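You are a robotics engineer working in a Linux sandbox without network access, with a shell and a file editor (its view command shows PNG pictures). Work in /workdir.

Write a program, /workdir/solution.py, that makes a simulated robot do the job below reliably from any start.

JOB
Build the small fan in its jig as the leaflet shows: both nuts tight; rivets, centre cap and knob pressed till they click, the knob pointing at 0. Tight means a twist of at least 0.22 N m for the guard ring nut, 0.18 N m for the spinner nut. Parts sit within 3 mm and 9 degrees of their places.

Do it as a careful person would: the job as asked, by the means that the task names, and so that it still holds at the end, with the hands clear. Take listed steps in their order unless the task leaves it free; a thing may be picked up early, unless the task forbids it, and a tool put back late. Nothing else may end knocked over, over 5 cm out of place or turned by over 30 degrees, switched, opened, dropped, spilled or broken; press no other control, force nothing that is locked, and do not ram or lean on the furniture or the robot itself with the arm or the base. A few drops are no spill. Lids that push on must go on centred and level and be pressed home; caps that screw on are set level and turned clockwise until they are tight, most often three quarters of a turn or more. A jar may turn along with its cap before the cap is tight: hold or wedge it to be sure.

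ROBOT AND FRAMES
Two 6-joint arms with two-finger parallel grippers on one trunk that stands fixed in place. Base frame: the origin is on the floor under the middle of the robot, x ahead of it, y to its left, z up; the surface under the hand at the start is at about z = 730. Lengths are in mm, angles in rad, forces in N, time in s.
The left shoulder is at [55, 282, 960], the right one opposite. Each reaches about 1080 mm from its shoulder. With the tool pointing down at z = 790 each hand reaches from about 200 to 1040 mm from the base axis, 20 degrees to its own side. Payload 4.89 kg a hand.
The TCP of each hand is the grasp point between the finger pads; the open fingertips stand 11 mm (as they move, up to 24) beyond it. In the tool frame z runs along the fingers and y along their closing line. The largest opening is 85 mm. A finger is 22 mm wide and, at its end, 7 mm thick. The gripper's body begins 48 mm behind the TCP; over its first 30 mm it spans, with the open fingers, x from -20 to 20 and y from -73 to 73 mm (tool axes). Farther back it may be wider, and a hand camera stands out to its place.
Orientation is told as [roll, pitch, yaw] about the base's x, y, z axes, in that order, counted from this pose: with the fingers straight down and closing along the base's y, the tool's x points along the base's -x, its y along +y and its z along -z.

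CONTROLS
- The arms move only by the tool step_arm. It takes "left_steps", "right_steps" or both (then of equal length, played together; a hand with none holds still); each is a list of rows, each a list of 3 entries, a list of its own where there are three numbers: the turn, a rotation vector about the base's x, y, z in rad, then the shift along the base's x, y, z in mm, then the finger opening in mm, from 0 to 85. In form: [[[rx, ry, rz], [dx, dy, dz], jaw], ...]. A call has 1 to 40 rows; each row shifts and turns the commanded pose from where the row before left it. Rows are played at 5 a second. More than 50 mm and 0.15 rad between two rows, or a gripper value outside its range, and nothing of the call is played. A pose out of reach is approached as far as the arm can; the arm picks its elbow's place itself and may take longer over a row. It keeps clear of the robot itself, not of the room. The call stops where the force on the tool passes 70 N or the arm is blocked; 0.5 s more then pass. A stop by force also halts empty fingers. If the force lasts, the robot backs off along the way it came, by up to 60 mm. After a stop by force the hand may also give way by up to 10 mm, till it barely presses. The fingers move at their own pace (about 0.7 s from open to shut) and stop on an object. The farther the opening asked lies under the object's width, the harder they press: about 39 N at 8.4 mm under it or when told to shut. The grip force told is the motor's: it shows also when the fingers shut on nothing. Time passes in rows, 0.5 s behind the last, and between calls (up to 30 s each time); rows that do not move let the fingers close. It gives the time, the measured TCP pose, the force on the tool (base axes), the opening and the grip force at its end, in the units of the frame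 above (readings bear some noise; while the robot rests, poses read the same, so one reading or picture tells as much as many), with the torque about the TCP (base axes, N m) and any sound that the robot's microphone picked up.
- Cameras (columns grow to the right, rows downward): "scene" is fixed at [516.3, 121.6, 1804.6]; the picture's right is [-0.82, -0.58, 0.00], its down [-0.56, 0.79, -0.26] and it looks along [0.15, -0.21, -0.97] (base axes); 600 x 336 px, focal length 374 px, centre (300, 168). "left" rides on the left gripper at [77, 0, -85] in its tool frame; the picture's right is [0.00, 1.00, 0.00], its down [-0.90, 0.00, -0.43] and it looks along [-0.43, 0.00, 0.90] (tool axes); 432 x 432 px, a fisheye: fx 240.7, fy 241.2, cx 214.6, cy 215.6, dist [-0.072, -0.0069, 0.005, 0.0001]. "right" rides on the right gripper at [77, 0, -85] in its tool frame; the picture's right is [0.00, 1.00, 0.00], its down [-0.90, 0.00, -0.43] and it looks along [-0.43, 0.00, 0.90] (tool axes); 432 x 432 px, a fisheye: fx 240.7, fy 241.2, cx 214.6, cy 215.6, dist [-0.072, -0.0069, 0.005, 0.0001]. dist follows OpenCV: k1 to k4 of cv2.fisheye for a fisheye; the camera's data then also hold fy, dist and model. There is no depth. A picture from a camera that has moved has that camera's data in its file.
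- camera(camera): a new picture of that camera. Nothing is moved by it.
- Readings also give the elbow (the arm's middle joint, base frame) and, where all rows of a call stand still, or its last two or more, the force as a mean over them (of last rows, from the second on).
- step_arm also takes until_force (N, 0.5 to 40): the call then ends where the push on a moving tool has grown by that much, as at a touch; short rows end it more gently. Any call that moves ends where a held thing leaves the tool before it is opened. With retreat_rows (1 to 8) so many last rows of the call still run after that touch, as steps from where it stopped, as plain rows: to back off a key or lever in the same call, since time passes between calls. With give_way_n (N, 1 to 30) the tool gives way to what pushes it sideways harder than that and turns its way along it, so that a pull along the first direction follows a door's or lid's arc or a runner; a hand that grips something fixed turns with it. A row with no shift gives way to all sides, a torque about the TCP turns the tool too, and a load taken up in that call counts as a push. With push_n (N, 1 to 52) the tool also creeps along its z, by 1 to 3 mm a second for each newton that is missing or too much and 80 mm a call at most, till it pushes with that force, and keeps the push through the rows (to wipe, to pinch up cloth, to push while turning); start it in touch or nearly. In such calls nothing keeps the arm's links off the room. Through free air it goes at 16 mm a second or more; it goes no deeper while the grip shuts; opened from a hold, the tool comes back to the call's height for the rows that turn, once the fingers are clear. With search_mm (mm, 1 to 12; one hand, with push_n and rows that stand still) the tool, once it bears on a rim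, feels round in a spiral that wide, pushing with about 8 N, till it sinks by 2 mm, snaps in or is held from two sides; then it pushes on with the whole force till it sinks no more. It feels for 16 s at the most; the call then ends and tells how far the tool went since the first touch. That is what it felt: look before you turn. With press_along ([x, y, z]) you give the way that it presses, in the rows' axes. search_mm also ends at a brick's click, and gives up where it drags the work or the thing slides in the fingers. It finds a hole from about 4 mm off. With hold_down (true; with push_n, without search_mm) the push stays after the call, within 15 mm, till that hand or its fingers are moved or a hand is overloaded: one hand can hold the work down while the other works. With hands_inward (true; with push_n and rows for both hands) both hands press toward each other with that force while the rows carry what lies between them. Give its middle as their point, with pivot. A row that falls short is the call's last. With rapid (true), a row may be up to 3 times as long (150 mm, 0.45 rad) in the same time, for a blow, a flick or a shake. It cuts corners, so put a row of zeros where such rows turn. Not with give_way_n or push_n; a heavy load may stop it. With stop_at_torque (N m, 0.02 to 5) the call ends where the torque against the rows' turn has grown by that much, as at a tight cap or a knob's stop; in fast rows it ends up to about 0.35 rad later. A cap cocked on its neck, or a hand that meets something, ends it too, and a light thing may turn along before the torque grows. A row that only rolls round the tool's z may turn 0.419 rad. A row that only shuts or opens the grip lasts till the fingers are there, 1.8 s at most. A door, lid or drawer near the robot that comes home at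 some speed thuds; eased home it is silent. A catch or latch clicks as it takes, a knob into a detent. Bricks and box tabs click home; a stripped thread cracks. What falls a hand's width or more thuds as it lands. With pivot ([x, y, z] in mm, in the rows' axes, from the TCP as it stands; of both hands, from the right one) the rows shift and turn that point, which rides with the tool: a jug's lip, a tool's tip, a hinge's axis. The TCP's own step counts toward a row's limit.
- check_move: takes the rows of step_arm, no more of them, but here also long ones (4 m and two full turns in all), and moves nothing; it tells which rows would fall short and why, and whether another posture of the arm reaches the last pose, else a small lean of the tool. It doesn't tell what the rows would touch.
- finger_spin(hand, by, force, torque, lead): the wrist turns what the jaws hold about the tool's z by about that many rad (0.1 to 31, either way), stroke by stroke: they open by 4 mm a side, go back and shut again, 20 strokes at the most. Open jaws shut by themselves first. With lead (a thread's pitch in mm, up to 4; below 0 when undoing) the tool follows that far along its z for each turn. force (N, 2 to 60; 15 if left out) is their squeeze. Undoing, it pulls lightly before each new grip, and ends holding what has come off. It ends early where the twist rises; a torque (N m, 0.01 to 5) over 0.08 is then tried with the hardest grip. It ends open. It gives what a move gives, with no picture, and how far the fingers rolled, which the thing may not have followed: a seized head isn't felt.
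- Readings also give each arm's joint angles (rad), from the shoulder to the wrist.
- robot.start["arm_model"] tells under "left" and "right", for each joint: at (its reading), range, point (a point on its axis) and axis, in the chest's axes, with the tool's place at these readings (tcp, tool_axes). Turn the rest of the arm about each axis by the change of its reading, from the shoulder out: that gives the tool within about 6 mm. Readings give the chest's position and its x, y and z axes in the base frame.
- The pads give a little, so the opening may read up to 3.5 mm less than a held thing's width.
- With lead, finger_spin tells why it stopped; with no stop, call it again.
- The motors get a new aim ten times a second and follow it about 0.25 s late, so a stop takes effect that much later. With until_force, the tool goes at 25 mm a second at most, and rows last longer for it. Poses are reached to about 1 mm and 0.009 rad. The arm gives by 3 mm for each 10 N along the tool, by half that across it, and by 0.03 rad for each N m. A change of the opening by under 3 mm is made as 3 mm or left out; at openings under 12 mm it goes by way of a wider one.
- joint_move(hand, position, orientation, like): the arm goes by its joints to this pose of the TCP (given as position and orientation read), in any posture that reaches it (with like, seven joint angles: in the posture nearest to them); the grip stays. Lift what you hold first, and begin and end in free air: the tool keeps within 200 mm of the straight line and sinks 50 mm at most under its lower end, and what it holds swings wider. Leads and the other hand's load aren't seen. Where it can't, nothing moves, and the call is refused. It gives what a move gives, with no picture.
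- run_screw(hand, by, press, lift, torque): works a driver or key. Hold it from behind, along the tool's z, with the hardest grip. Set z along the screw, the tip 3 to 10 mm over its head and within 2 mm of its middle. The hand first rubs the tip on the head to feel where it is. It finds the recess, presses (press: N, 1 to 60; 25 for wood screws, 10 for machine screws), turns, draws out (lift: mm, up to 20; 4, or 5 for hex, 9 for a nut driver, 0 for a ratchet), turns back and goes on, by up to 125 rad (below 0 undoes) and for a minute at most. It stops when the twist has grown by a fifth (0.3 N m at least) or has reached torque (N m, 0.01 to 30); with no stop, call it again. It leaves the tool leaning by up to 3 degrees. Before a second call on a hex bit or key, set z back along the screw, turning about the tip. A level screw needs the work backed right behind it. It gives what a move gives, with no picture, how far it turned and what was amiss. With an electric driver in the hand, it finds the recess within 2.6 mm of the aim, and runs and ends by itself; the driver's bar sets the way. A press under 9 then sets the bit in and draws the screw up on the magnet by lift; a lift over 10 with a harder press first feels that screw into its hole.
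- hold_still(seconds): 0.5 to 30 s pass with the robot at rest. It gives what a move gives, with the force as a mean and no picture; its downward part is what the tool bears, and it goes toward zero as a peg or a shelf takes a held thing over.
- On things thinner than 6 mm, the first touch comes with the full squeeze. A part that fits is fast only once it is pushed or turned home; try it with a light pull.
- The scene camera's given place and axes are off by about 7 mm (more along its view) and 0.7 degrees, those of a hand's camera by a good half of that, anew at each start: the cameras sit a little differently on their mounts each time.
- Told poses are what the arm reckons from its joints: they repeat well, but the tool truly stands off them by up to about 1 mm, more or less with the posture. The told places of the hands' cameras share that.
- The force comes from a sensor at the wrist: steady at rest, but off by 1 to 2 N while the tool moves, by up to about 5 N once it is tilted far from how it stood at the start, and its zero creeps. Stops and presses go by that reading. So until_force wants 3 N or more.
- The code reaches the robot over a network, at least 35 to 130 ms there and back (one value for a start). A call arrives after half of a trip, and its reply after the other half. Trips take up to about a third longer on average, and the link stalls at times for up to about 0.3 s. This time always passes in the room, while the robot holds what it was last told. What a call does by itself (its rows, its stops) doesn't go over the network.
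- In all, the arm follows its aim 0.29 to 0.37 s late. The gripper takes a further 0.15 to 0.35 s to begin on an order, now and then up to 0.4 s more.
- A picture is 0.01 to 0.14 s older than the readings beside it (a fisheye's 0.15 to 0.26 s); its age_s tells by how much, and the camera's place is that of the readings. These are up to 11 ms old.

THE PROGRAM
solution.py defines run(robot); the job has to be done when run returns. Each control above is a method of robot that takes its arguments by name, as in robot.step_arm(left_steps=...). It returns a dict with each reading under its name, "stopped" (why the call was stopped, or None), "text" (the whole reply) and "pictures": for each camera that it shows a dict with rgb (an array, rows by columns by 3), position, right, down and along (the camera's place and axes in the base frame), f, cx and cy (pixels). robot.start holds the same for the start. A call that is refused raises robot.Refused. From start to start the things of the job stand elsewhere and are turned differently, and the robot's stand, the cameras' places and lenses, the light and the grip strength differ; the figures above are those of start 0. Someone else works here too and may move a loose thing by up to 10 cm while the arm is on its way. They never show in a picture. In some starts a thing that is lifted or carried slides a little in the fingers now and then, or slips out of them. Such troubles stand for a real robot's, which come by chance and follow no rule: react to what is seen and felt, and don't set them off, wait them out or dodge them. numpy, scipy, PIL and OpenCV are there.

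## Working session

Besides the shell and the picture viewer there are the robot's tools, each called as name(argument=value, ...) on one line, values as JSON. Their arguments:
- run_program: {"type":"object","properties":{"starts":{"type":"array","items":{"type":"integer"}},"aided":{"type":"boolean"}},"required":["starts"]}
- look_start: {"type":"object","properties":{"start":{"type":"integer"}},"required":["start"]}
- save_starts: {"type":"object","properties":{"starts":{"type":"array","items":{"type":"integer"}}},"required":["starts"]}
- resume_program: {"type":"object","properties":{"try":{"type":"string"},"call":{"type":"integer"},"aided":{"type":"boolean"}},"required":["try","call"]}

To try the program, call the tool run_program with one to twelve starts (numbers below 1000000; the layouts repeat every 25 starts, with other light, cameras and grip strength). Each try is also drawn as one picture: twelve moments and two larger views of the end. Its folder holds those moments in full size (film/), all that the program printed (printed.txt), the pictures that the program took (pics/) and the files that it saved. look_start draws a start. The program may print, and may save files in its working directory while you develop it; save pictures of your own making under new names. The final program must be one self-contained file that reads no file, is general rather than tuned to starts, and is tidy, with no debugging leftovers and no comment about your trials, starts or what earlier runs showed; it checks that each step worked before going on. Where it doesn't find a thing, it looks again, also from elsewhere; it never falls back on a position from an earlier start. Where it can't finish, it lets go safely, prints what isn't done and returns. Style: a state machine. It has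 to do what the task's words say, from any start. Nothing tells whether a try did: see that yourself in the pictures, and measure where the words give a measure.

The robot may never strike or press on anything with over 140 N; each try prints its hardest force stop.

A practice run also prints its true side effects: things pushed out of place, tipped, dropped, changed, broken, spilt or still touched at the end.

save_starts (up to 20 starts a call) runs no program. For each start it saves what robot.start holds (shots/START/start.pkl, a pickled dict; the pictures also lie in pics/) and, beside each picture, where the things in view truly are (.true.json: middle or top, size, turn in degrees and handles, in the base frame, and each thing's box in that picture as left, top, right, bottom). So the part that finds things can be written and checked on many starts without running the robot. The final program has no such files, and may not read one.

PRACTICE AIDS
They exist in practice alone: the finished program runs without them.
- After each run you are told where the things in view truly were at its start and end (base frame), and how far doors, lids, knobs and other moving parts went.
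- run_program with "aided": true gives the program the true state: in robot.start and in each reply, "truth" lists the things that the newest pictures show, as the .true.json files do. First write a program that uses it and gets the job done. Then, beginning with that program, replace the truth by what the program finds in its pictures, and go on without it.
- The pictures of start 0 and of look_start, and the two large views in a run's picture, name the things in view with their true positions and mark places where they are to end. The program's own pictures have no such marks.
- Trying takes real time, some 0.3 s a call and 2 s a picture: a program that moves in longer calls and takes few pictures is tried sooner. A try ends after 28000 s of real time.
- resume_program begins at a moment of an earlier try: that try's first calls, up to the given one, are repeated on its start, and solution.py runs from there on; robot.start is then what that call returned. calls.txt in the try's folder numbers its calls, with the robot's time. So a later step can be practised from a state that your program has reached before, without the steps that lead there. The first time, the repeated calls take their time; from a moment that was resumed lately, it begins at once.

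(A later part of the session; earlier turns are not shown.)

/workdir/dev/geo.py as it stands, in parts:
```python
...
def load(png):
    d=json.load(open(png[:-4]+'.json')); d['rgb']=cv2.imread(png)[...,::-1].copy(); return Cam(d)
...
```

```bash
cd /workdir && cat dev/harness.py dev/main.py dev/off.py dev/sim.py dev/lg.sh build.sh; cat tmp/tplan.py
```

```text
# ================= development harness (not part of the final program)
import pickle, os, sys, time as _time
np.set_printoptions(suppress=True, linewidth=200, precision=2)
LOG = open('log.txt', 'w', buffering=1)
def note(*a): print(*a, file=LOG)
class Spy:
    def __init__(s, robot, n=0): s.r = robot; s.n = n; s.start = robot.start; s.Refused = robot.Refused; s.truth = robot.start.get('truth'); s.last = robot.start; s.start.setdefault('arm_model', pickle.load(open('/workdir/shots/0/start.pkl','rb'))['arm_model'])
    def __getattr__(s, name):
        def call(**kw):
            r = getattr(s.r, name)(**kw); s.n += 1
            if 'truth' in r: s.truth = r['truth']
            if name == 'camera': note('#%d camera %s' % (s.n, kw['camera'])); return r
            if name == 'check_move': note('#%d check_move' % s.n, r['text'][:200]); return r
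            s.last = r
            h = kw.get('hand') or ('left' if 'left_steps' in kw else 'right' if 'right_steps' in kw else getattr(s, 'h', 'right')); s.h = h
            o = {k: (np.round(v, 2).tolist() if not isinstance(v, (str, bool)) else v) for k, v in kw.items() if not k.endswith('_steps') and k != 'hand'}
            rows = kw.get(h + '_steps'); d = '' if rows is None else '%dr d%s j%.0f' % (len(rows), np.round(np.sum([q[1] for q in rows], 0), 1).tolist(), rows[-1][2])
            extra = [l for l in r['text'].split('\n') if not l.startswith(('left_', 'right_', 'time', 'chest', 'left joints', 'right joints'))]
            f = lambda v: ','.join('%g' % x for x in v)
            note('#%d t%.0f %s %s %s %s-> %s o %s F %s T %s w %g/%.0f %s' % (s.n, r['time'], h[0].upper(), '' if name == 'step_arm' else name, d, o or '', f(r[h + '_position']), f(r[h + '_orientation']), f(r[h + '_wrist_force']), f(r[h + '_torque']), r[h + '_grip_width'], r[h + '_finger_force'], ' | '.join(extra)))
            return r
        return call
    def __getstate__(s): return {}
    def __setstate__(s, d): pass
_picture = Hand.picture
def _spy_picture(self):
    v = _picture(self); v.n = self.robot.n
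    pickle.dump(dict(name=self.name, rgb=v.rgb, told=v.told, mount=self.mount, at=self.at, width=self.width, focal=v.focal, centre=v.centre, dist=v.dist, truth=self.robot.truth), open('v%04d.pkl' % v.n, 'wb'))
    return v
Hand.picture = _spy_picture
def truth_of(robot, name): return [t for t in robot.truth if t['name'] == name]
class _P(pickle.Pickler):
    def persistent_id(s, o):
        if isinstance(o, Spy): return 'spy'
        if (isinstance(o, type) or callable(o) and hasattr(o, '__code__')) and getattr(o, '__qualname__', '') in globals() and globals()[o.__qualname__] is o and o.__module__ == Spy.__module__: return o.__qualname__
def checkpoint(c, label='', extra=None):
    n = c.robot.n
    with open('ck%04d.pkl' % n, 'wb') as f: _P(f).dump((c, extra))
    pass
def restore(robot, run, n):
    import glob
    d = glob.glob('/workdir/runs/%03d_*' % run)[0]; spy = Spy(robot, n)
    class U(pickle.Unpickler):
        def persistent_load(s, k): return spy if k == 'spy' else globals()[k]
    c, extra = U(open(d + '/ck%04d.pkl' % n, 'rb')).load()
    return spy, c, extra
def true_pose(robot, name, k=0):
    t = truth_of(robot, name)[k]; note('TRUTH', name, t['centre'], t['yaw'], t['tilt'])
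    return pose(np.array(t['centre'], float) - UP * t['size'][2] / 2, yaw=np.radians(t['yaw'] + 90))
def dev_pick(c, h, P, z, width, yaw=0.0, lean=0.0, jaw=0, extra=16):
    """grip part at P (bottom frame) with the fingertips at height z over its bottom"""
    G = tool_pose([0, 0, z], yaw, lean) @ pose([0, 0, -fingertip(width)])
    W = pose(P[:3, 3]) @ G
    h.grip(width + extra); c.travel(h, raised(W, 35)); h.picture()
    h.move(W, stride=6, until_force=8); h.grip(jaw); h.picture(); h.move(raised(h.aim, 40), stride=10, rest=2); h.picture()
    return inverse(P) @ W
def spin(h, **kw):
    h.read(h.robot.finger_spin(hand=h.name, **kw)); h.aim = h.at; h.jaw = h.width
_play = Hand.play
def _spy_play(self, *a, **k):
    r = _play(self, *a, **k); d, w = difference(self.aim, self.at)
    if np.abs(d).max() > 0.9 or np.abs(w).max() > 0.01: note('   off aim', d.round(1), w.round(3).tolist())
    return r
Hand.play = _spy_play
NAMES={BASKET:'white guard basket',RING_NUT:'guard ring nut',HUB:'rotor hub',BLADE:'rotor blade',SPINNER:'spinner nut',GRILLE:'green-rimmed grille',RIVET:'push rivet',CAP:'centre cap',KNOB:'dial knob'}
PARTS={p.name:p for p in NAMES}
_pid=_P.persistent_id
_P.persistent_id=lambda s,o: 'part:'+o.name if isinstance(o,Part) else _pid(s,o)
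def restore(robot, run, n):
    import glob
    d=glob.glob('/workdir/runs/'+run)[0]; spy=Spy(robot,n)
    class U(pickle.Unpickler):
        def persistent_load(s,k): return spy if k=='spy' else PARTS[k[5:]] if k.startswith('part:') else globals()[k]
    a,_=U(open(d+'/ck%04d.pkl'%n,'rb')).load(); return a
def vs_truth(a,part,P):
    L=[t for t in (a.robot.truth or []) if t['name']==NAMES[part]]; c=apply(P,[38,0,4] if part is BLADE else UP*part.height/2)
    s='%s@%s t%.0f'%(part.name,apply(inverse(a.cell.jig),c).round(1).tolist(),np.degrees(tilt_of(P)))
    if not L: return s
    t=min(L,key=lambda t:np.linalg.norm(t['centre']-c))
    y=np.degrees(wrap(yaw_of(P)-np.radians(t['yaw']+90*(part is not BLADE)),2*np.pi/part.folds)) if part.folds else 0
    return s+' err%s truetilt %s dyaw %.0f'%((c-t['centre']).round(1).tolist(),t['tilt'],y)
def _wrap(name):
    f=getattr(Assembly,name)
    def g(self,*A,**K):
        note('STATE',name,'n',self.robot.n,'t%.0f'%self.robot.last['time'])
        if name in('find','choose_grasp','carry') : checkpoint(self,name)
        try: r=f(self,*A,**K)
        except (Setback,self.robot.Refused) as e: note('SETBACK',name,self.robot.n,e); raise
        if name=='examine': note('EXAM',r.__name__,'%.2f'%self.found.trust,vs_truth(self,self.found.part,self.found.pose))
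        if name=='survey': note('LOOSE',[(x.part.name,round(x.trust,2),apply(inverse(self.cell.jig),centre_of(x))[:2].round().tolist()) for x in self.cell.loose])
        if name=='choose_grasp':
            p=self.plan; d=lambda T:'%.0f/%.0f'%(np.degrees(np.arccos(min(1,-T[2,2]))),np.degrees(p.hand.reach.solve(T).roll))
            note('PLAN',p.hand.name,'cost %.2f w %.0f open %.0f'%(p.cost,p.grasp.width,p.opening),'pick',d(p.pick),'put',d(p.goal@p.grasp.tool),self.halting)
        if name=='carry': note('HELD',vs_truth(self,self.found.part,self.plan.hand.at@self.held),'vs plan',np.r_[difference(inverse(self.plan.grasp.tool),self.held)].round(2).tolist())
        return r
    g.__name__=name; setattr(Assembly,name,g)
for _n in 'survey find examine choose_grasp pick carry insert screw press_held press_home release lay_down recover finish'.split(): _wrap(_n)
_accept=Assembly.accept
def _acc(self,P):
    note('DONE',len(self.cell.built),'t%.0f'%self.robot.last['time'],vs_truth(self,self.step.part,P)); return _accept(self,P)
Assembly.accept=_acc
_fit=fit
def fit(views,shape,guess,sigma,reaches=(4,3,2,1.5),search=0,about=None):
    P,sh=_fit(views,shape,guess,sigma,reaches,search,about); who=sys._getframe(1).f_code.co_name
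    if who not in('locate','spot_jig'):
        note('FIT',who,[v.n for v in views],'share %.2f'%sh,np.r_[difference(guess,P)].round(2).tolist())
        pickle.dump((shape.__self__.name,guess,P,[v.n for v in views]),open('fit%04d_%s_%s.pkl'%(views[0].n,who,shape.__self__.name[:3]),'wb'))
    return P,sh
def run(robot):
    if RESUME: a=restore(robot,*RESUME[:2]); a.run(getattr(a,RESUME[2]))
    else: Assembly(Spy(robot)).run()
RESUME=None
"""offline helpers: loads the program's sources"""
import glob,pickle,types,json,sys
for f in sorted(glob.glob('/workdir/src/*.py')): exec(compile(open(f).read(),f,'exec'))
np.set_printoptions(suppress=True,linewidth=200,precision=2)
def RUN(n): return glob.glob('/workdir/runs/%03d_*'%n)[0] if isinstance(n,int) else n
def loadv(run,n=None,mount=None):
    f=run if n is None else RUN(run)+'/v%04d.pkl'%n
    d=pickle.load(open(f,'rb')); T=d['told']
    pic=dict(rgb=d['rgb'],f=d['focal'][0],fy=d['focal'][1],cx=d['centre'][0],cy=d['centre'][1],dist=d['dist'],right=T[:3,0],down=T[:3,1],along=T[:3,2],position=T[:3,3])
    v=View(pic,types.SimpleNamespace(mount=d['mount'] if mount is None else mount,at=d['at'],width=d['width'])); v.truth=d['truth']; v.name=d['name']; v.n=int(f[-8:-4]); return v
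def allv(run): return [loadv(f) for f in sorted(glob.glob(RUN(run)+'/v*.pkl'))]
def startv(s,h):
    d=pickle.load(open(f'/workdir/shots/{s}/start.pkl','rb')); r,p,y=d[h+'_orientation']
    return View(d['pictures'][h],types.SimpleNamespace(mount=np.zeros(6),at=tool_pose(d[h+'_position'],y,-p,r),width=85))
def overlay(v,items=(),centre=None,half=60,scale=4,mask=False,label=''):
    im=v.rgb[...,::-1].copy()
    if mask: im[v.free==0]=im[v.free==0]//2+np.array([90,0,90],np.uint8)
    im=cv2.resize(im,None,fx=scale,fy=scale,interpolation=cv2.INTER_CUBIC)
    for shape,T in items:
        for e in shape(apply(inverse(T),v.eye)):
            for p in v.project(apply(T,e.points)): cv2.circle(im,tuple(np.round(((p+.5)*scale-.5)*4).astype(int)),4,(0,0,255),-1,cv2.LINE_AA,2)
    if centre is not None:
        c=v.project(centre) if len(centre)==3 else np.array(centre); c=np.clip(c,half,431-half).astype(int)
        im=im[int((c[1]-half)*scale):int((c[1]+half)*scale),int((c[0]-half)*scale):int((c[0]+half)*scale)].copy()
    cv2.putText(im,'%s %s'%(getattr(v,'n',''),label),(4,14),0,0.5,(0,255,255),1,cv2.LINE_AA)
    return im
def grid(v,T,ax,hw,hh,res,step=5):
    u,w={'z':([0,-1,0],[-1,0,0]),'x':([0,-1,0],[0,0,-1]),'y':([1,0,0],[0,0,-1])}[ax]
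    A,B=np.meshgrid(np.arange(-hw,hw+1e-6,res),np.arange(-hh,hh+1e-6,res))
    uv=v.project(apply(T,A[...,None]*np.array(u)+B[...,None]*np.array(w))).astype(np.float32)
    im=cv2.remap(v.rgb,uv[...,0],uv[...,1],cv2.INTER_CUBIC)[...,::-1].copy(); ov=im.copy()
    for a in np.arange(-(hw//step)*step,hw+1,step): x=int(round((a+hw)/res)); cv2.line(ov,(x,0),(x,im.shape[0]),(255,255,0),1)
    for b in np.arange(-(hh//step)*step,hh+1,step): y=int(round((b+hh)/res)); cv2.line(ov,(0,y),(im.shape[1],y),(255,255,0),1)
    im=cv2.addWeighted(im,0.75,ov,0.25,0)
    for a in np.arange(-(hw//step)*step,hw+1,step): cv2.putText(im,'%g'%(a*sum(u)+0),(int((a+hw)/res)+2,12),0,0.4,(0,255,255),1)
    for b in np.arange(-(hh//step)*step,hh+1,step): cv2.putText(im,'%g'%(b*sum(w)+0),(2,int((b+hh)/res)-2),0,0.4,(0,255,255),1)
    return im
def sheet(ims,cols,out='/workdir/tmp/m.png'):
    H=max(i.shape[0] for i in ims); W=max(i.shape[1] for i in ims)
    ims=[cv2.copyMakeBorder(i,0,H-i.shape[0]+3,0,W-i.shape[1]+3,cv2.BORDER_CONSTANT) for i in ims]
    while len(ims)%cols: ims.append(np.zeros_like(ims[0]))
    cv2.imwrite(out,np.vstack([np.hstack(ims[i:i+cols]) for i in range(0,len(ims),cols)]))
def truth(s):
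    out=[]
    for c in ['scene','left','right']:
        for t in json.load(open(f'/workdir/shots/{s}/pics/000_{c}.true.json'))['things']:
            if not any(o['name']==t['name'] and o['centre']==t['centre'] for o in out): out.append(t)
    return out
def views_of(r):
    out={}
    for l in open(f'/workdir/runs/{r}/log.txt'):
        if l.startswith('VIEW'): _,n,lab=l.strip().split(' ',2); out.setdefault(lab,[]).append(loadv('/workdir/runs/'+r,int(n)))
    return out
def jig_of(r): return pickle.load(open(f'/workdir/runs/{r}/jig.pkl','rb'))
exec(open('/workdir/dev/off.py').read())
import time
NAMES={'white guard basket':BASKET,'guard ring nut':RING_NUT,'rotor hub':HUB,'rotor blade':BLADE,'spinner nut':SPINNER,'green-rimmed grille':GRILLE,'push rivet':RIVET,'centre cap':CAP,'dial knob':KNOB}
SH={BASKET:'B',RING_NUT:'N',HUB:'H',BLADE:'b',SPINNER:'S',GRILLE:'G',RIVET:'r',CAP:'C',KNOB:'K'}
def ctr(part,P): return apply(P,[38,0,4] if part is BLADE else UP*part.height/2)
def fake(s,jig=None):
    r=types.SimpleNamespace(start=pickle.load(open(f'/workdir/shots/{s%25}/start.pkl','rb')),Refused=KeyError)
    a=Assembly(r); b=[t for t in truth(s%25) if t['name']=='small fan body'][0]
    a.cell.jig=pose([b['centre'][0]+83,b['centre'][1],730]) if jig is None else jig; a.cell.unseen=0; return a
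#!/bin/bash
# lg.sh run [from call]
grep -v "^left_\|^right_\|^chest\| camera \(left\|right\)\|^time" /workdir/runs/$(printf %03d $1)_*/log.txt | sed 's/the commanded pose now lies.*//; s/the force on the tool changed by as much as was asked/TOUCH/; s/stopped in row/row/; s/ (\(right\|left\) hand)//' | awk -v n=${2:-0} 'BEGIN{p=(n==0)} /^#/{k=substr($1,2)+0; if(k>=n)p=1} p' | cut -c1-${3:-420}
#!/bin/bash
# build.sh [dev file]: without one, the plain program
cd /workdir
if [ -n "$1" ]; then cat src/*.py dev/harness.py $1 > solution.py; else cat src/*.py > solution.py; fi
python3 - <<'P'
import ast,builtins,symtable
s=open('/workdir/solution.py').read(); t=symtable.symtable(s,'s','exec')
known={x.get_name() for x in t.get_symbols() if x.is_assigned() or x.is_imported() or x.is_namespace()}|set(dir(builtins))
def walk(t):
    for x in t.get_symbols():
        if x.is_global() and x.is_referenced() and x.get_name() not in known: print('UNDEFINED',x.get_name(),'in',t.get_name())
    for c in t.get_children(): walk(c)
walk(t); print('built',s.count('\n'),'lines')
P
exec(open('/workdir/dev/sim.py').read())
def ang(T):
    return '%.0f/%.0f'%(np.degrees(np.arccos(min(1,-T[2,2]))),np.degrees(np.arctan2(-T[1,0]+T[1,2]*0,-T[0,0])))
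def why(a):
    c=a.cell; f=a.found; P=f.pose; R=c.rings(without=f)
    print('  FAIL',f.part.name,apply(inverse(c.jig),centre_of(f)).round(1),'dir %.0f tilt %.0f'%(np.degrees(np.arctan2(P[1,2],P[0,2])),np.degrees(tilt_of(P))),end=' ')
    o=[]
    for g in f.part.grasps(P):
        o.append('%.2f:'%g.cost+'%.1f'%max([c.clearance(h,Q@g.tool,g.width+4,R,0.7) if c.reaches(h,Q@g.tool) else -99 for Q in f.part.turns(P) for h in a.hands()]))
    print(' '.join(o))
for s in map(int,sys.argv[1:]):
    a=fake(s); c=a.cell; t0=time.time()
    for t in truth(s):
        if t['name'] not in NAMES: continue
        part=NAMES[t['name']]; cen=np.array(t['centre'],float); y=np.radians(t['yaw'])
        if part is RIVET:
            mid=cen+(5*heading(y)*np.sin(np.radians(t['tilt'])))
            P=min(part.guesses(c,mid),key=lambda P:abs(np.degrees(tilt_of(P))-t['tilt'])/20+abs(ctr(part,P)[2]-cen[2])/3+(t['tilt']>5)*abs(wrap(np.arctan2(P[1,2],P[0,2])-y)))
        else:
            P=min(part.guesses(c,cen+[15,0,0]*np.array(part is BLADE)),key=lambda P:abs(np.degrees(tilt_of(P))-t['tilt']))
            if part is not BLADE: P=P@pose(yaw=y+np.pi/2-yaw_of(P))
        c.loose.append(Found(part,P,1.0))
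    out=[]
    while a.step:
        a.find(); part=a.found.part
        for k in range(4):
            try: a.choose_grasp()
            except Setback: out.append(SH[part]+':FAIL'); why(a); c.loose=[f for f in c.loose if f.pose is not a.found.pose]; a.goal=a.seats()[0]; break
            p=a.plan; c.loose=[f for f in c.loose if f is not a.found]; gap=(p.opening-p.grasp.width)/2
            put=p.goal@p.grasp.tool; lean=lambda T:int(round(np.degrees(np.arccos(min(1,-T[2,2])))))
            out.append('%s%s%s%s%s'%(SH[part],p.hand.name[0].upper() if part not in (BLADE,RIVET) else '','' if gap>6 else '(%d)'%gap,'' if lean(p.pick)+lean(put)<3 else '%d>%d'%(lean(p.pick),lean(put)),{None:'','in a hole':'~h','on the board':'~b'}[a.halting]))
            if not a.halting: break
            a.found=Found(part,part.settled(p.goal) if a.halting!='in a hole' else raised(p.goal,2.5),2.0); c.loose.append(a.found)
            if part is not a.step.part: break
        if part is a.step.part: a.accept(a.goal)
    print(s,' '.join(out),'%.0fs'%(time.time()-t0),flush=True)
```

```bash
cd /workdir && cat > dev/lg.sh <<'E'
#!/bin/bash
# lg.sh rundir [from call] [to call] [width]
grep -v "^left_\|^right_\|^chest\| camera \(left\|right\)\|^time" /workdir/runs/$1/log.txt | sed 's/the commanded pose now lies.*//; s/the force on the tool changed by as much as was asked/TOUCH/; s/stopped in row/row/; s/ (\(right\|left\) hand)//' | awk -v n=${2:-0} -v m=${3:-99999} 'BEGIN{p=(n==0)} /^#/{k=substr($1,2)+0; if(k>=n)p=1; if(k>m)p=0} p' | cut -c1-${4:-330}
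E
cat > dev/sum.sh <<'E'
#!/bin/bash
grep -E "^(SETBACK|PLAN|EXAM|HELD|DONE|FIT|LOOSE)" /workdir/runs/$1/log.txt | cut -c1-${2:-190}
E
chmod +x dev/*.sh; ls runs; ls runs/019_start9 | grep -v "^v0\|^ck\|^fit"; dev/sum.sh 019_start9
```

```text
002_start1
004_start10
005_start10
006_start3
007_start3
008_start18
009_start18
010_start18
011_start10
012_start10
013_start10
014_start10
015_start10
016_start10
017_start10
018_start28
018_start34
018_start36
018_start39
018_start44
018_start48
019_start10
019_start2
019_start9
calls.txt
film
film.png
log.txt
pics
printed.txt
solution.py
LOOSE [('rivet', np.float64(1.0), [-148.0, -334.0]), ('rivet', np.float64(1.0), [-148.0, -379.0]), ('spinner nut', np.float64(1.0), [-149.0, 143.0]), ('blade', np.float64(0.97), [-160.0, -26
EXAM choose_grasp 0.74 guard ring nut@[-83.8, 120.1, 16.6] t1 err[0.2, 0.4, 1.3] truetilt 0 dyaw 0
PLAN left cost 0.54 w 42 open 56 pick 17/-51 put 17/-8 on the board
FIT pick [41] share 0.78 [0.26, -0.26, -0.14, 0.0, 0.0, 0.0]
FIT bring [47] share 0.60 [-0.42, 0.38, -0.36, -0.0, 0.01, 0.01]
EXAM choose_grasp 0.74 basket@[7.3, 337.9, 34.0] t0 err[-0.0, 0.3, 0.6] truetilt 0 dyaw -0
PLAN left cost 0.03 w 3 open 17 pick 0/-18 put 0/14 None
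FIT pick [59] share 0.67 [0.68, -0.27, -0.12, -0.0, -0.0, -0.0]
FIT bring [65] share 0.45 [3.31, 1.36, -2.97, 0.03, -0.01, 0.02]
HELD basket@[2.7, 1.3, 158.5] t2 err[-0.1, -0.3, 1.1] truetilt 2 dyaw -3 vs plan [-3.46, 1.37, 2.84, -0.03, -0.0, -0.02]
FIT release [72, 74] share 0.52 [-0.04, 0.14, 0.12, 0.01, -0.0, 0.05]
DONE 0 t161 basket@[-0.1, 0.0, 109.1] t0 err[0.1, 0.4, 0.7] truetilt 0 dyaw -0
EXAM choose_grasp 0.81 guard ring nut@[-90.9, 173.0, 16.6] t0 err[0.1, 0.2, 1.3] truetilt 0 dyaw 0
PLAN left cost 0.01 w 42 open 56 pick 0/5 put 0/6 None
FIT pick [83] share 0.78 [0.09, -0.07, -0.15, 0.0, 0.0, 0.0]
FIT bring [89] share 0.09 [-0.37, -0.12, -0.07, 0.0, 0.0, -0.0]
HELD guard ring nut@[0.4, -0.2, 144.2] t0 err[0.6, 0.2, 0.8] truetilt 0 dyaw 0 vs plan [-0.29, 0.0, -0.21, 0.0, 0.0, 0.0]
DONE 1 t377 guard ring nut@[-0.0, 0.0, 94.0] t0 err[1.2, -1.6, 0.6] truetilt 0 dyaw 0
EXAM choose_grasp 0.76 hub@[-217.0, 177.3, 18.5] t1 err[-0.1, 0.3, 1.1] truetilt 0 dyaw -0
PLAN left cost 0.04 w 49 open 63 pick 1/8 put 0/-24 None
FIT pick [105] share 0.85 [-0.38, -0.09, 0.3, -0.0, -0.0, 0.0]
FIT bring [111] share 0.81 [0.93, 0.56, -0.03, -0.0, -0.0, -0.0]
HELD hub@[0.9, 0.1, 145.9] t0 err[0.1, 0.5, 1.5] truetilt 1 dyaw 0 vs plan [-0.42, 1.05, 0.33, 0.0, -0.0, 0.0]
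FIT release [119, 121] share 0.80 [-0.84, 2.12, 0.3, 0.01, -0.01, 0.01]
DONE 2 t428 hub@[-0.9, 2.1, 114.3] t1 err[0.3, 0.5, 0.9] truetilt 0 dyaw 1
EXAM choose_grasp 0.83 blade@[-175.0, -261.0, 21.3] t4 err[-0.4, 1.1, -0.0] truetilt 0 dyaw -2
PLAN right cost 0.13 w 3 open 17 pick 4/-2 put 1/98 None
FIT pick [128] share 0.63 [0.01, -0.32, -0.05, -0.0, -0.0, 0.01]
FIT bring [134] share 0.75 [0.56, 0.83, 0.03, -0.0, -0.0, 0.01]
FIT carry [134] share 0.77 [0.27, 0.27, -0.11, -0.0, -0.0, -0.0]
HELD blade@[-27.2, 48.2, 135.2] t1 err[-0.0, 0.5, 0.8] truetilt 1 dyaw 0 vs plan [-0.6, -0.91, 0.18, 0.0, 0.0, -0.01]
FIT release [143, 145] share 0.72 [-0.05, -1.8, 0.83, -0.09, -0.02, 0.0]
DONE 3 t476 blade@[-27.3, 46.3, 109.7] t5 err[0.9, -0.3, 1.3] truetilt 5 dyaw -1
EXAM choose_grasp 0.88 blade@[-175.0, -183.0, 21.4] t3 err[-0.5, 1.2, 0.0] truetilt 0 dyaw -2
PLAN right cost 0.16 w 3 open 17 pick 5/-10 put 5/-19 None
FIT pick [152] share 0.67 [0.0, -0.7, -0.07, -0.0, -0.0, 0.01]
FIT bring [158] share 0.75 [0.16, 0.77, 0.27, -0.0, 0.0, -0.0]
FIT carry [158] share 0.81 [0.24, 0.12, 0.15, -0.01, -0.01, 0.02]
HELD blade@[51.7, 3.6, 135.1] t1 err[-0.1, 1.1, 0.7] truetilt 1 dyaw 0 vs plan [-0.23, 0.77, -0.89, 0.0, 0.0, 0.0]
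FIT release [165, 167] share 0.69 [-2.44, -0.28, 1.1, -0.04, 0.11, -0.0]
DONE 4 t513 blade@[49.8, 3.6, 110.2] t6 err[-1.0, 1.1, 1.8] truetilt 7 dyaw -0
EXAM choose_grasp 0.88 blade@[-174.8, -105.2, 21.2] t3 err[-0.4, 0.9, -0.2] truetilt 0 dyaw -2
PLAN right cost 0.18 w 3 open 17 pick 3/-17 put 1/-137 None
FIT pick [174] share 0.67 [0.44, -0.29, -0.0, -0.0, -0.0, 0.01]
FIT bring [180] share 0.85 [0.89, 1.84, 0.09, -0.0, 0.0, 0.0]
FIT carry [180] share 0.75 [0.13, 0.08, 0.03, -0.02, 0.01, 0.02]
HELD blade@[-26.0, -41.5, 134.9] t1 err[1.2, -0.1, 0.5] truetilt 2 dyaw 1 vs plan [2.11, -0.13, 0.45, 0.0, -0.0, -0.0]
FIT release [188, 190] share 0.69 [1.25, 0.47, 0.47, 0.06, -0.06, 0.01]
DONE 5 t558 blade@[-24.4, -43.9, 110.3] t4 err[0.9, 0.4, 0.9] truetilt 4 dyaw -1
EXAM choose_grasp 0.74 spinner nut@[-149.0, 143.0, 19.6] t1 err[0.0, 0.2, 1.2] truetilt 0 dyaw 0
PLAN left cost 0.02 w 31 open 45 pick 1/-6 put 0/6 None
FIT pick [199] share 0.53 [0.64, -0.18, 0.01, 0.0, 0.0, 0.0]
FIT bring [205] share 0.46 [-1.52, 0.81, -0.05, 0.0, 0.0, 0.0]
HELD spinner nut@[-2.1, 2.3, 148.4] t0 err[0.1, 0.7, 1.0] truetilt 1 dyaw 0 vs plan [1.54, 0.41, 0.34, -0.0, 0.0, -0.0]
DONE 6 t765 spinner nut@[-0.8, 2.1, 133.5] t0 err[0.4, 0.5, 1.1] truetilt 0 dyaw 0
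EXAM choose_grasp 0.84 grille@[-0.7, -269.9, 30.4] t0 err[-0.1, 0.5, 1.0] truetilt 0 dyaw 0
PLAN right cost 0.02 w 40 open 54 pick 0/14 put 0/-2 None
FIT pick [221] share 0.69 [0.59, 0.43, -0.28, -0.01, 0.01, 0.0]
FIT bring [227] share 0.57 [0.22, 0.82, -1.17, -0.0, 0.01, -0.0]
HELD grille@[-0.1, 1.1, 166.7] t0 err[1.1, 0.5, -0.7] truetilt 0 dyaw 0 vs plan [-0.41, 0.71, 0.53, -0.0, 0.01, 0.0]
FIT release [235, 237] share 0.73 [-0.22, 2.86, 0.82, 0.0, -0.0, 0.01]
DONE 7 t820 grille@[-0.3, 2.9, 149.8] t0 err[-0.0, 0.3, 1.4] truetilt 0 dyaw 0
EXAM choose_grasp 0.91 rivet@[-150.3, -334.7, 22.5] t2 err[0.5, 0.5, 0.1] truetilt 0 dyaw 0
PLAN right cost 0.81 w 14 open 28 pick 24/5 put 23/7 None
FIT pick [244] share 0.45 [-0.82, -0.97, -0.06, -0.0, -0.0, 0.0]
FIT bring [250] share 0.90 [1.47, 1.61, 0.78, 0.01, -0.0, -0.01]
HELD rivet@[81.1, 94.8, 153.7] t0 err[1.2, 0.3, 0.3] truetilt 2 dyaw 0 vs plan [-1.69, 0.66, 0.57, -0.0, -0.01, 0.01]
DONE 8 t886 rivet@[79.1, 94.8, 132.0] t1 err[0.2, 0.3, 0.6] truetilt 3 dyaw 0
EXAM choose_grasp 0.89 rivet@[-150.8, -377.7, 22.9] t1 err[0.0, 0.5, 0.5] truetilt 0 dyaw 0
PLAN right cost 0.48 w 14 open 28 pick 9/8 put 9/-44 None
FIT pick [271] share 0.47 [-1.29, -0.26, -0.06, -0.0, -0.0, 0.0]
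FIT bring [277] share 0.35 [0.34, 0.37, -0.13, 0.0, -0.0, -0.0]
HELD rivet@[90.1, -76.9, 152.0] t0 err[-0.5, 0.7, 0.6] truetilt 1 dyaw 0 vs plan [-0.46, 0.49, -0.43, -0.0, -0.0, 0.0]
DONE 9 t941 rivet@[90.3, -76.2, 132.0] t0 err[-0.4, 0.3, -0.4] truetilt 1 dyaw 0
EXAM choose_grasp 0.74 rivet@[-217.1, -366.2, 15.7] t91 err[0.7, 0.9, 0.3] truetilt 91 dyaw 0
PLAN right cost 1.67 w 23 open 31 pick 0/5 put 0/20 on the board
FIT pick [299] share 0.56 [0.39, -0.51, -0.0, 0.0, -0.0, 0.01]
FIT bring [305] share 0.42 [-1.68, -0.29, -0.23, -0.0, 0.0, 0.01]
EXAM choose_grasp 0.92 rivet@[-71.5, -373.0, 16.2] t93 err[0.3, 1.3, 0.8] truetilt 91 dyaw 0
PLAN right cost 0.56 w 14 open 28 pick 3/-72 put 90/-0 None
FIT pick [317] share 0.77 [-0.14, -0.1, -0.09, 0.0, 0.0, 0.01]
FIT bring [323] share 0.62 [-0.07, 0.64, 0.6, 0.01, 0.0, -0.0]
HELD rivet@[-91.3, 83.8, 155.2] t1 err[-1.2, 0.1, -0.2] truetilt 2 dyaw 0 vs plan [-0.78, 0.64, -0.7, 0.0, 0.0, 0.01]
SETBACK insert 324 the right hand was held up: stopped in row 3 (right hand): the arm was blocked (forearm on something outside); the commanded pose is now the measured one
FIT bring [327] share 0.62 [0.1, 0.36, -0.03, 0.01, 0.0, -0.0]
HELD rivet@[-90.6, 83.2, 155.2] t0 err[-0.5, 0.5, -0.2] truetilt 2 dyaw 0 vs plan [-0.75, 1.0, -0.6, 0.0, 0.01, 0.02]
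SETBACK insert 328 the right hand was held up: stopped in row 3 (right hand): the arm was blocked (forearm on something outside); the commanded pose is now the measured one
FIT bring [331] share 0.71 [0.08, 0.05, 0.16, 0.0, 0.0, -0.0]
HELD rivet@[-89.8, 83.2, 155.7] t0 err[-0.7, 0.5, 0.3] truetilt 2 dyaw 0 vs plan [-0.91, 1.05, -0.52, 0.0, 0.01, 0.02]
SETBACK insert 332 the right hand was held up: stopped in row 3 (right hand): the arm was blocked (forearm on something outside); the commanded pose is now the measured one
SETBACK carry 334 the right hand was held up: stopped in row 6 (right hand): the arm was blocked; the commanded pose is now the measured one
FIT bring [337] share 0.71 [0.16, -0.1, -0.35, -0.0, 0.0, -0.0]
HELD rivet@[-90.3, 82.5, 158.9] t0 err[-0.2, 0.7, -0.5] truetilt 3 dyaw 0 vs plan [-0.56, 0.96, -0.37, 0.0, 0.01, 0.02]
SETBACK insert 338 the right hand was held up: stopped in row 3 (right hand): the arm was blocked (forearm on something outside); the commanded pose is now the measured one
SETBACK carry 340 the right hand was held up: stopped in row 6 (right hand): the arm was blocked (forearm on something outside); the commanded pose is now the measured one
SETBACK carry 342 the right hand was held up: stopped in row 6 (right hand): the arm was blocked (forearm on something outside); the commanded pose is now the measured one
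SETBACK carry 344 the right hand was held up: stopped in row 6 (right hand): the arm was blocked (forearm on something outside); the commanded pose is now the measured one
```

```bash
cd /workdir && dev/lg.sh 019_start9 60 122 300
```

```text
#60 t126 L  4r d[0.6, -0.1, -10.1] j17 -> 837,437.4,812.4 o 0.002,0.003,-0.111 F -0.1,-0.1,0.3 T 0,0,0.01 w 16.8/0 
#61 t128 L  7r d[0.2, 0.0, -13.9] j17 {'until_force': 5.0}-> 837.5,437.6,798.5 o 0.002,0.003,-0.111 F 0.2,-0.2,0.3 T 0.03,0.04,0 w 17.2/0 
#62 t130 L  1r d[0.0, 0.0, 0.0] j0 -> 837.5,437.7,798.6 o 0.002,0.001,-0.111 F 0.2,0.3,0.5 T 0,0.04,-0.01 w 3.1/38 
#63 t132 L  8r d[0.0, 0.0, 32.0] j0 -> 837.9,437.4,830.6 o 0.003,0.003,-0.111 F 0.4,0.1,-0.5 T 0.06,0.07,0 w 3.1/38 
STATE carry n 63 t132
#64 t136 L  18r d[-19.7, -336.9, 95.8] j0 -> 817.9,100.9,926.3 o 0.003,-0.003,-0.004 F 0.6,0.3,-0.5 T 0.03,0.09,0.01 w 3.1/38 
FIT bring [65] share 0.45 [3.31, 1.36, -2.97, 0.03, -0.01, 0.02]
HELD basket@[2.7, 1.3, 158.5] t2 err[-0.1, -0.3, 1.1] truetilt 2 dyaw -3 vs plan [-3.46, 1.37, 2.84, -0.03, -0.0, -0.02]
STATE insert n 65 t136
#66 t138 L  3r d[-1.4, 0.1, -4.7] j0 -> 816.9,100.5,921.8 o -0.028,0,-0.012 F 0.5,0.1,0 T 0.05,0.1,0.01 w 3.1/38 
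#67 t145 L  34r d[0.0, 0.0, -50.5] j0 {'until_force': 4.0}-> 816.9,100.3,873.2 o -0.028,-0.005,-0.014 F 0.5,0.3,2.4 T 0.06,-0.01,-0.04 w 3.1/38 
   off aim [ 0.3 -0.3  2. ] [-0.001, -0.008, -0.001]
STATE release n 67 t145
#68 t147 L  1r d[0.0, 0.0, 0.0] j11 -> 816.7,100.4,873.2 o -0.026,-0.005,-0.014 F 0.8,0.1,0.2 T -0.02,0.11,-0.01 w 10.9/0 
   off aim [ 0.1 -0.2  2. ] [0.001, -0.008, -0.001]
#69 t149 L  7r d[0.0, 0.0, 26.0] j11 -> 816.5,100.5,897.5 o -0.03,0.003,-0.014 F 0.6,0.1,-0.3 T -0.01,0.1,-0.01 w 10.9/0 
#70 t154 L  22r d[-296.6, 371.8, 162.7] j11 -> 519.8,471.9,1060.1 o 0,-0.003,0.004 F 0.6,0,0.3 T 0.02,0.11,-0.01 w 10.9/0 
#71 t158 R  19r d[272.1, 258.0, -88.7] j85 -> 792.1,-79.4,971.3 o -0.001,0,0.004 F -0.7,0.4,1 T -0.06,-0.12,0.01 w 85/0 
#73 t161 R  9r d[0.0, 144.0, 0.0] j85 -> 792.2,64.7,971.2 o -0.001,0,0.004 F 0,0.3,0.4 T -0.06,-0.03,0 w 85/0 
FIT release [72, 74] share 0.52 [-0.04, 0.14, 0.12, 0.01, -0.0, 0.05]
DONE 0 t161 basket@[-0.1, 0.0, 109.1] t0 err[0.1, 0.4, 0.7] truetilt 0 dyaw -0
STATE find n 74 t161
STATE examine n 74 t161
#75 t166 R  21r d[-272.1, -402.1, 88.7] j85 -> 519.4,-337.4,1059.5 o 0,0,0.004 F 0.5,0.6,1.1 T -0.08,0.07,0 w 85/0 
#76 t171 L  21r d[233.0, -261.9, -268.9] j11 -> 752.6,210.4,791.4 o 0.005,0.299,0.002 F 1.1,0.7,0.3 T -0.07,0.11,0.05 w 10.9/0 
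#77 t172 L  1r d[0.0, 0.0, 0.0] j85 -> 752.7,210.5,791.5 o 0.005,0.299,0.002 F 1.2,0.4,0.2 T -0.04,0.14,0.03 w 84.6/0 
#79 t175 L  9r d[-14.8, -90.0, 102.8] j85 -> 737.8,120,893.9 o 0.002,0.3,0.001 F 0.8,0.8,0.1 T -0.1,0.11,0.04 w 84.6/0 
EXAM choose_grasp 0.81 guard ring nut@[-90.9, 173.0, 16.6] t0 err[0.1, 0.2, 1.3] truetilt 0 dyaw 0
STATE choose_grasp n 80 t175
PLAN left cost 0.01 w 42 open 56 pick 0/5 put 0/6 None
STATE pick n 80 t175
#81 t179 L  8r d[-11.0, 44.9, -102.8] j85 -> 726.9,165,791 o 0,-0.002,-0.093 F 0.2,-0.4,0 T 0.04,0.03,0 w 84.6/0 
#82 t182 L  6r d[0.0, 0.0, 0.0] j56 -> 727,165.2,790.9 o 0,-0.004,-0.093 F 0,0.1,-0.1 T -0.01,0.01,0 w 56.9/0 
FIT pick [83] share 0.78 [0.09, -0.07, -0.15, 0.0, 0.0, 0.0]
#84 t183 L  4r d[0.2, -0.1, -10.1] j56 -> 727,165.3,781.1 o 0,-0.004,-0.093 F 0.1,-0.1,0 T 0.01,0.01,0 w 56.9/0 
#85 t186 L  8r d[0.0, 0.0, -14.0] j56 {'until_force': 5.0}-> 726.9,165.3,766.8 o 0,-0.002,-0.093 F 0.4,-0.2,0.2 T 0.04,0.08,0.01 w 56.9/0 
#86 t188 L  1r d[0.0, 0.0, 0.0] j0 -> 726.9,165.3,766.9 o 0,-0.002,-0.093 F 0.2,0.1,0.5 T 0.01,0.05,0.01 w 43.7/42 
#87 t190 L  8r d[0.0, 0.0, 32.0] j0 -> 726.6,165.1,798.9 o 0,-0.002,-0.093 F 0.3,-0.1,-0.2 T 0.02,0.06,0 w 43.7/42 
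STATE carry n 87 t190
#88 t194 L  14r d[90.8, -172.7, 95.3] j0 -> 818.4,-7.8,894.5 o 0.002,0.005,-0.257 F 0.3,-0.2,0 T 0.02,0.06,0.02 w 43.7/42 
FIT bring [89] share 0.09 [-0.37, -0.12, -0.07, 0.0, 0.0, -0.0]
HELD guard ring nut@[0.4, -0.2, 144.2] t0 err[0.6, 0.2, 0.8] truetilt 0 dyaw 0 vs plan [-0.29, 0.0, -0.21, 0.0, 0.0, 0.0]
STATE insert n 89 t194
#90 t195 L  3r d[-0.1, 0.1, -5.1] j0 -> 818.4,-7.9,889.3 o 0.002,0.003,-0.257 F 0.3,0.4,0.8 T -0.08,0.07,0.01 w 43.7/42 
#91 t200 L  32r d[0.0, 0.0, -47.5] j0 {'until_force': 4.0}-> 818.6,-7.7,856.9 o 0.002,0.003,-0.257 F 0.8,0.3,0.7 T -0.06,0.09,0.02 w 43.7/42 row 24: TOUCH; 
STATE screw n 91 t200
#92 t202 L  4r d[0.0, 0.0, 0.0] j0 {'push_n': 6.0}-> 818.6,-7.6,856.9 o 0,0.003,-0.258 F -0.3,0.7,5.8 T -0.06,0.15,-0.01 w 43.7/42 
#93 t270 L finger_spin  {'by': 31.0, 'force': 20.0, 'torque': 0.34, 'lead': 2.0}-> 818.1,-7.6,852.9 o 0.004,0.005,-3.053 F 0.5,-0.1,0.6 T 0.02,0.07,0 w 64.4/0 fingers rolled: 18.5 | strokes: 7
#94 t337 L finger_spin  {'by': 31.0, 'force': 20.0, 'torque': 0.34, 'lead': 2.0}-> 818.1,-7.2,848.2 o -0.003,0.005,-3.054 F 0.4,0.1,0.6 T 0,0.08,0.02 w 64.4/0 fingers rolled: 15.708 | strokes: 6
#95 t374 L finger_spin  {'by': 31.0, 'force': 20.0, 'torque': 0.34, 'lead': 2.0}-> 818.9,-7,848.4 o 0.011,0.011,-0.668 F 0.3,-0.2,0.3 T 0.02,0.07,0.02 w 64.7/0 fingers rolled: 3.491 | strokes: 4 | stopped: the twist at the wrist rose to the torque asked for
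#96 t375 L  1r d[0.0, 0.0, 0.0] j65 -> 818.9,-6.9,848.4 o 0.011,0.011,-0.668 F 0.4,-0.1,0.2 T 0.01,0.08,0.02 w 64.7/0 
#97 t377 L  7r d[0.0, 0.0, 26.0] j65 -> 818.9,-7,874.2 o 0.011,0.011,-0.668 F 0.3,0.2,0.4 T -0.04,0.05,0.01 w 64.7/0 
DONE 1 t377 guard ring nut@[-0.0, 0.0, 94.0] t0 err[1.2, -1.6, 0.6] truetilt 0 dyaw 0
STATE find n 97 t377
STATE examine n 97 t377
#98 t381 L  14r d[-191.6, 131.4, -80.7] j65 -> 626.9,124,793.7 o 0,0.295,0 F 0.6,0.8,0.5 T -0.09,0.05,0.06 w 64.7/0 
#99 t382 L  1r d[0.0, 0.0, 0.0] j85 -> 626.9,124,793.8 o 0,0.295,0 F 0.7,0.7,0.3 T -0.07,0.06,0.05 w 85/0 
#101 t385 L  7r d[0.1, 90.1, 0.0] j85 -> 626.6,214,793.8 o 0,0.295,0 F 1.3,0.5,0.3 T -0.04,0.16,0.03 w 85/0 
EXAM choose_grasp 0.76 hub@[-217.0, 177.3, 18.5] t1 err[-0.1, 0.3, 1.1] truetilt 0 dyaw -0
STATE choose_grasp n 102 t385
PLAN left cost 0.04 w 49 open 63 pick 1/8 put 0/-24 None
STATE pick n 102 t385
#103 t387 L  4r d[-26.0, -45.2, -2.7] j85 -> 600.9,168.9,791.2 o 0.007,0.01,-0.075 F 0.4,0.2,0.2 T -0.02,0.09,0.02 w 85/0 
#104 t390 L  6r d[0.0, 0.0, 0.0] j63 -> 601,168.9,791.2 o 0.007,0.01,-0.075 F 0.3,0.2,0.4 T -0.02,0.06,0.01 w 63.2/0 
FIT pick [105] share 0.85 [-0.38, -0.09, 0.3, -0.0, -0.0, 0.0]
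#106 t391 L  3r d[-0.4, 0.1, -9.8] j63 -> 600.7,169.7,781.2 o 0.007,0.01,-0.075 F -0.2,0,0.2 T 0.01,-0.03,0.01 w 63.2/0 
#107 t393 L  7r d[0.0, -0.1, -13.9] j63 {'until_force': 5.0}-> 600.5,169.1,767.6 o 0.007,0.01,-0.075 F 0.2,0.3,0.6 T -0.03,0.03,0.01 w 63.2/0 
#108 t395 L  1r d[0.0, 0.0, 0.0] j0 -> 600.5,169,767.7 o 0.007,0.01,-0.075 F 0.1,0,0.7 T -0.01,0.03,0 w 48/42 
#109 t398 L  8r d[0.0, 0.0, 32.0] j0 -> 600.4,168.7,799.1 o 0.007,0.01,-0.075 F 0.9,-0.3,0 T 0.04,0.14,0 w 48/43 
STATE carry n 109 t398
#110 t402 L  17r d[217.5, -176.7, 95.5] j0 -> 818.1,-8,894.7 o -0.001,0.002,-0.782 F 0.4,0.3,0.6 T -0.05,0.08,0.01 w 48/43 
FIT bring [111] share 0.81 [0.93, 0.56, -0.03, -0.0, -0.0, -0.0]
HELD hub@[0.9, 0.1, 145.9] t0 err[0.1, 0.5, 1.5] truetilt 1 dyaw 0 vs plan [-0.42, 1.05, 0.33, 0.0, -0.0, 0.0]
STATE insert n 111 t402
#112 t403 L  3r d[-0.9, -0.5, -5.0] j0 -> 817.3,-8.1,890.6 o -0.001,0.002,-0.782 F 0.4,0.3,0.7 T -0.04,0.06,0.01 w 48/42 
#113 t404 L  20r d[0.0, 0.0, -29.5] j0 {'until_force': 4.0}-> 817.3,-8.1,889.2 o -0.001,0.002,-0.782 F 0.3,0,1.6 T 0,0.08,0.02 w 48/43 row 4: TOUCH; 
#114 t411 L  7r d[0.0, 0.0, 0.0] j0 {'push_n': 8.0, 'press_along': [0, 0, -1], 'search_mm': 3.5}-> 816,-5.7,863.7 o 0.012,-0.002,-0.78 F 1.3,-0.1,1.4 T 0.02,0.09,0 w 48/43 the left tool went since the first touch: [-1.2, 2.4, -25.5] | row 7: it sank and bears again, or is held from two sides; the co
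STATE release n 114 t411
#115 t412 L  1r d[0.0, 0.0, 0.0] j57 -> 816,-5.7,863.7 o 0.012,-0.002,-0.78 F 0.4,-0.3,0.5 T 0.05,0.07,-0.01 w 56.9/0 
#116 t414 L  7r d[0.0, 0.0, 26.0] j57 -> 816.2,-5.8,889.4 o 0.012,-0.002,-0.78 F 0.4,-0.3,0.2 T 0.04,0.07,0.01 w 56.9/0 
#117 t420 L  25r d[-296.1, 478.1, 170.4] j57 -> 519.8,472,1059.7 o 0,-0.002,0 F 0.6,-0.2,0.5 T 0.03,0.08,0 w 56.9/0 
#118 t425 R  22r d[310.7, 285.0, -164.9] j85 -> 830.1,-52.2,895 o -0.001,0,0.004 F -0.6,0,0.8 T -0.01,-0.11,0.01 w 85/0 
#120 t428 R  7r d[0.2, 89.9, 0.0] j85 -> 830.2,37.5,895 o -0.001,0.002,0.004 F -0.6,0.4,0.8 T -0.07,-0.1,0 w 85/0 
FIT release [119, 121] share 0.80 [-0.84, 2.12, 0.3, 0.01, -0.01, 0.01]
DONE 2 t428 hub@[-0.9, 2.1, 114.3] t1 err[0.3, 0.5, 0.9] truetilt 0 dyaw 1
STATE find n 121 t428
STATE examine n 121 t428
#122 t432 R  17r d[-144.8, -264.5, -99.8] j85 -> 685.4,-227.1,795 o -0.002,0.304,0.002 F -0.3,0,1.2 T -0.02,-0.08,0.04 w 85/0 
```

```bash
cd /workdir && cat > tmp/body.py <<'E'
import pickle,glob,sys
for r in sys.argv[1:]:
    last=None; print(r)
    for f in sorted(glob.glob(f'/workdir/runs/{r}/v*.pkl')):
        t=pickle.load(open(f,'rb'))['truth']
        cur=[(x['name'][:9],x['centre'],x['yaw'],x.get('tilt')) for x in t if x['name'] in ('small fan body',) or 'jig' in x['name']]
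        if cur and cur!=last: print(f[-8:-4],cur); last=cur
E
python3 tmp/body.py 019_start9 019_start10 019_start2 | cut -c1-200
```

```text
019_start9
0003 [('small fan', [734.0, -8.0, 800.0], -90.0, 0), ('fan jig b', [763.0, -8.0, 792.0], -90.0, 0)]
0054 [('small fan', [734.0, -8.0, 800.0], -90.0, 0)]
0065 [('small fan', [734.0, -8.0, 800.0], -90.0, 0), ('fan jig b', [763.0, -8.0, 792.0], -90.0, 0)]
0100 [('small fan', [733.0, -7.0, 800.0], -89.0, 0), ('fan jig b', [763.0, -8.0, 792.0], -90.0, 0)]
0123 [('fan jig b', [763.0, -8.0, 792.0], -90.0, 0), ('small fan', [733.0, -7.0, 800.0], -89.0, 0)]
0128 [('small fan', [733.0, -7.0, 800.0], -89.0, 0), ('fan jig b', [763.0, -8.0, 792.0], -90.0, 0)]
0149 [('fan jig b', [763.0, -8.0, 792.0], -90.0, 0), ('small fan', [733.0, -7.0, 800.0], -89.0, 0)]
0152 [('small fan', [733.0, -7.0, 800.0], -89.0, 0), ('fan jig b', [763.0, -8.0, 792.0], -90.0, 0)]
0221 [('fan jig b', [763.0, -8.0, 792.0], -90.0, 0), ('small fan', [733.0, -7.0, 800.0], -89.0, 0)]
0227 [('small fan', [733.0, -7.0, 800.0], -89.0, 0), ('fan jig b', [763.0, -8.0, 792.0], -90.0, 0)]
0235 [('small fan', [733.0, -6.0, 800.0], -89.0, 0), ('fan jig b', [763.0, -8.0, 792.0], -90.0, 0)]
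0239 [('fan jig b', [763.0, -8.0, 792.0], -90.0, 0), ('small fan', [733.0, -6.0, 800.0], -89.0, 0)]
0250 [('small fan', [733.0, -6.0, 800.0], -89.0, 0), ('fan jig b', [763.0, -8.0, 792.0], -90.0, 0)]
0266 [('fan jig b', [763.0, -8.0, 792.0], -90.0, 0), ('small fan', [734.0, -7.0, 800.0], -89.0, 0)]
0277 [('small fan', [733.0, -7.0, 800.0], -89.0, 0), ('fan jig b', [763.0, -8.0, 792.0], -90.0, 0)]
0294 [('fan jig b', [763.0, -8.0, 792.0], -90.0, 0), ('small fan', [733.0, -7.0, 800.0], -89.0, 0)]
0323 [('small fan', [733.0, -7.0, 800.0], -89.0, 0), ('fan jig b', [763.0, -8.0, 792.0], -90.0, 0)]
0327 [('small fan', [736.0, -7.0, 800.0], -89.0, 0), ('fan jig b', [765.0, -8.0, 792.0], -90.0, 0)]
0331 [('small fan', [737.0, -6.0, 800.0], -89.0, 0), ('fan jig b', [766.0, -8.0, 792.0], -90.0, 0)]
0337 [('small fan', [738.0, -6.0, 800.0], -89.0, 0), ('fan jig b', [767.0, -7.0, 792.0], -90.0, 0)]
019_start10
0003 [('small fan', [634.0, -108.0, 800.0], -90.0, 0), ('fan jig b', [663.0, -108.0, 792.0], -90.0, 0)]
0037 [('small fan', [634.0, -108.0, 800.0], -90.0, 0)]
0039 [('small fan', [634.0, -108.0, 800.0], -90.0, 0), ('fan jig b', [663.0, -108.0, 792.0], -90.0, 0)]
0083 [('small fan', [633.0, -107.0, 800.0], -89.0, 0), ('fan jig b', [663.0, -108.0, 792.0], -90.0, 0)]
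0135 [('fan jig b', [663.0, -108.0, 792.0], -90.0, 0), ('small fan', [633.0, -107.0, 800.0], -89.0, 0)]
0140 [('small fan', [633.0, -107.0, 800.0], -89.0, 0), ('fan jig b', [663.0, -108.0, 792.0], -90.0, 0)]
0159 [('fan jig b', [663.0, -108.0, 792.0], -90.0, 0), ('small fan', [633.0, -107.0, 800.0], -89.0, 0)]
0162 [('small fan', [633.0, -107.0, 800.0], -89.0, 0), ('fan jig b', [663.0, -108.0, 792.0], -90.0, 0)]
0203 [('small fan', [632.0, -107.0, 800.0], -90.0, 0)]
0205 [('small fan', [632.0, -107.0, 800.0], -90.0, 0), ('fan jig b', [663.0, -108.0, 792.0], -90.0, 0)]
0208 [('fan jig b', [663.0, -108.0, 792.0], -90.0, 0), ('small fan', [632.0, -107.0, 800.0], -90.0, 0)]
0214 [('small fan', [632.0, -107.0, 800.0], -90.0, 0), ('fan jig b', [663.0, -108.0, 792.0], -90.0, 0)]
0223 [('small fan', [632.0, -109.0, 800.0], -91.0, 0), ('fan jig b', [663.0, -108.0, 792.0], -90.0, 0)]
0227 [('fan jig b', [663.0, -108.0, 792.0], -90.0, 0), ('small fan', [632.0, -109.0, 800.0], -91.0, 0)]
0232 [('small fan', [632.0, -109.0, 800.0], -91.0, 0), ('fan jig b', [663.0, -108.0, 792.0], -90.0, 0)]
0240 [('small fan', [632.0, -109.0, 800.0], -91.0, 0)]
0249 [('fan jig b', [663.0, -108.0, 792.0], -90.0, 0), ('small fan', [633.0, -109.0, 800.0], -91.0, 0)]
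0260 [('small fan', [633.0, -109.0, 800.0], -91.0, 0), ('fan jig b', [663.0, -108.0, 792.0], -90.0, 0)]
0269 [('fan jig b', [663.0, -108.0, 792.0], -90.0, 0), ('small fan', [633.0, -109.0, 800.0], -91.0, 0)]
0274 [('small fan', [633.0, -109.0, 800.0], -91.0, 0), ('fan jig b', [663.0, -108.0, 792.0], -90.0, 0)]
0289 [('fan jig b', [663.0, -108.0, 792.0], -90.0, 0), ('small fan', [633.0, -109.0, 800.0], -91.0, 0)]
0294 [('small fan', [633.0, -109.0, 800.0], -91.0, 0), ('fan jig b', [663.0, -108.0, 792.0], -90.0, 0)]
0331 [('small fan', [633.0, -108.0, 800.0], -90.0, 0), ('fan jig b', [663.0, -108.0, 792.0], -90.0, 0)]
019_start2
0003 [('small fan', [784.0, -8.0, 800.0], -90.0, 0), ('fan jig b', [813.0, -8.0, 792.0], -90.0, 0)]
0036 [('small fan', [784.0, -8.0, 800.0], -90.0, 0)]
0038 [('small fan', [784.0, -8.0, 800.0], -90.0, 0), ('fan jig b', [813.0, -8.0, 792.0], -90.0, 0)]
0084 [('small fan', [785.0, -9.0, 800.0], -90.0, 0), ('fan jig b', [813.0, -8.0, 792.0], -90.0, 0)]
0132 [('fan jig b', [813.0, -8.0, 792.0], -90.0, 0), ('small fan', [785.0, -9.0, 800.0], -90.0, 0)]
0135 [('small fan', [785.0, -9.0, 800.0], -90.0, 0), ('fan jig b', [813.0, -8.0, 792.0], -90.0, 0)]
0221 [('small fan', [786.0, -9.0, 800.0], -90.0, 0), ('fan jig b', [813.0, -8.0, 792.0], -90.0, 0)]
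0223 [('small fan', [786.0, -9.0, 800.0], -90.0, 0)]
0226 [('fan jig b', [813.0, -8.0, 792.0], -90.0, 0), ('small fan', [786.0, -9.0, 800.0], -90.0, 0)]
0232 [('small fan', [786.0, -9.0, 800.0], -90.0, 0), ('fan jig b', [813.0, -8.0, 792.0], -90.0, 0)]
0240 [('small fan', [785.0, -9.0, 800.0], -90.0, 0), ('fan jig b', [813.0, -8.0, 792.0], -90.0, 0)]
0265 [('small fan', [786.0, -7.0, 800.0], -90.0, 0), ('fan jig b', [813.0, -8.0, 792.0], -90.0, 0)]
0269 [('fan jig b', [813.0, -8.0, 792.0], -90.0, 0), ('small fan', [786.0, -7.0, 800.0], -90.0, 0)]
0280 [('small fan', [786.0, -7.0, 800.0], -90.0, 0), ('fan jig b', [813.0, -8.0, 792.0], -90.0, 0)]
0308 [('fan jig b', [813.0, -8.0, 792.0], -90.0, 0), ('small fan', [786.0, -7.0, 800.0], -90.0, 0)]
0370 [('small fan', [786.0, -7.0, 800.0], -90.0, 0), ('fan jig b', [813.0, -8.0, 792.0], -90.0, 0)]
```

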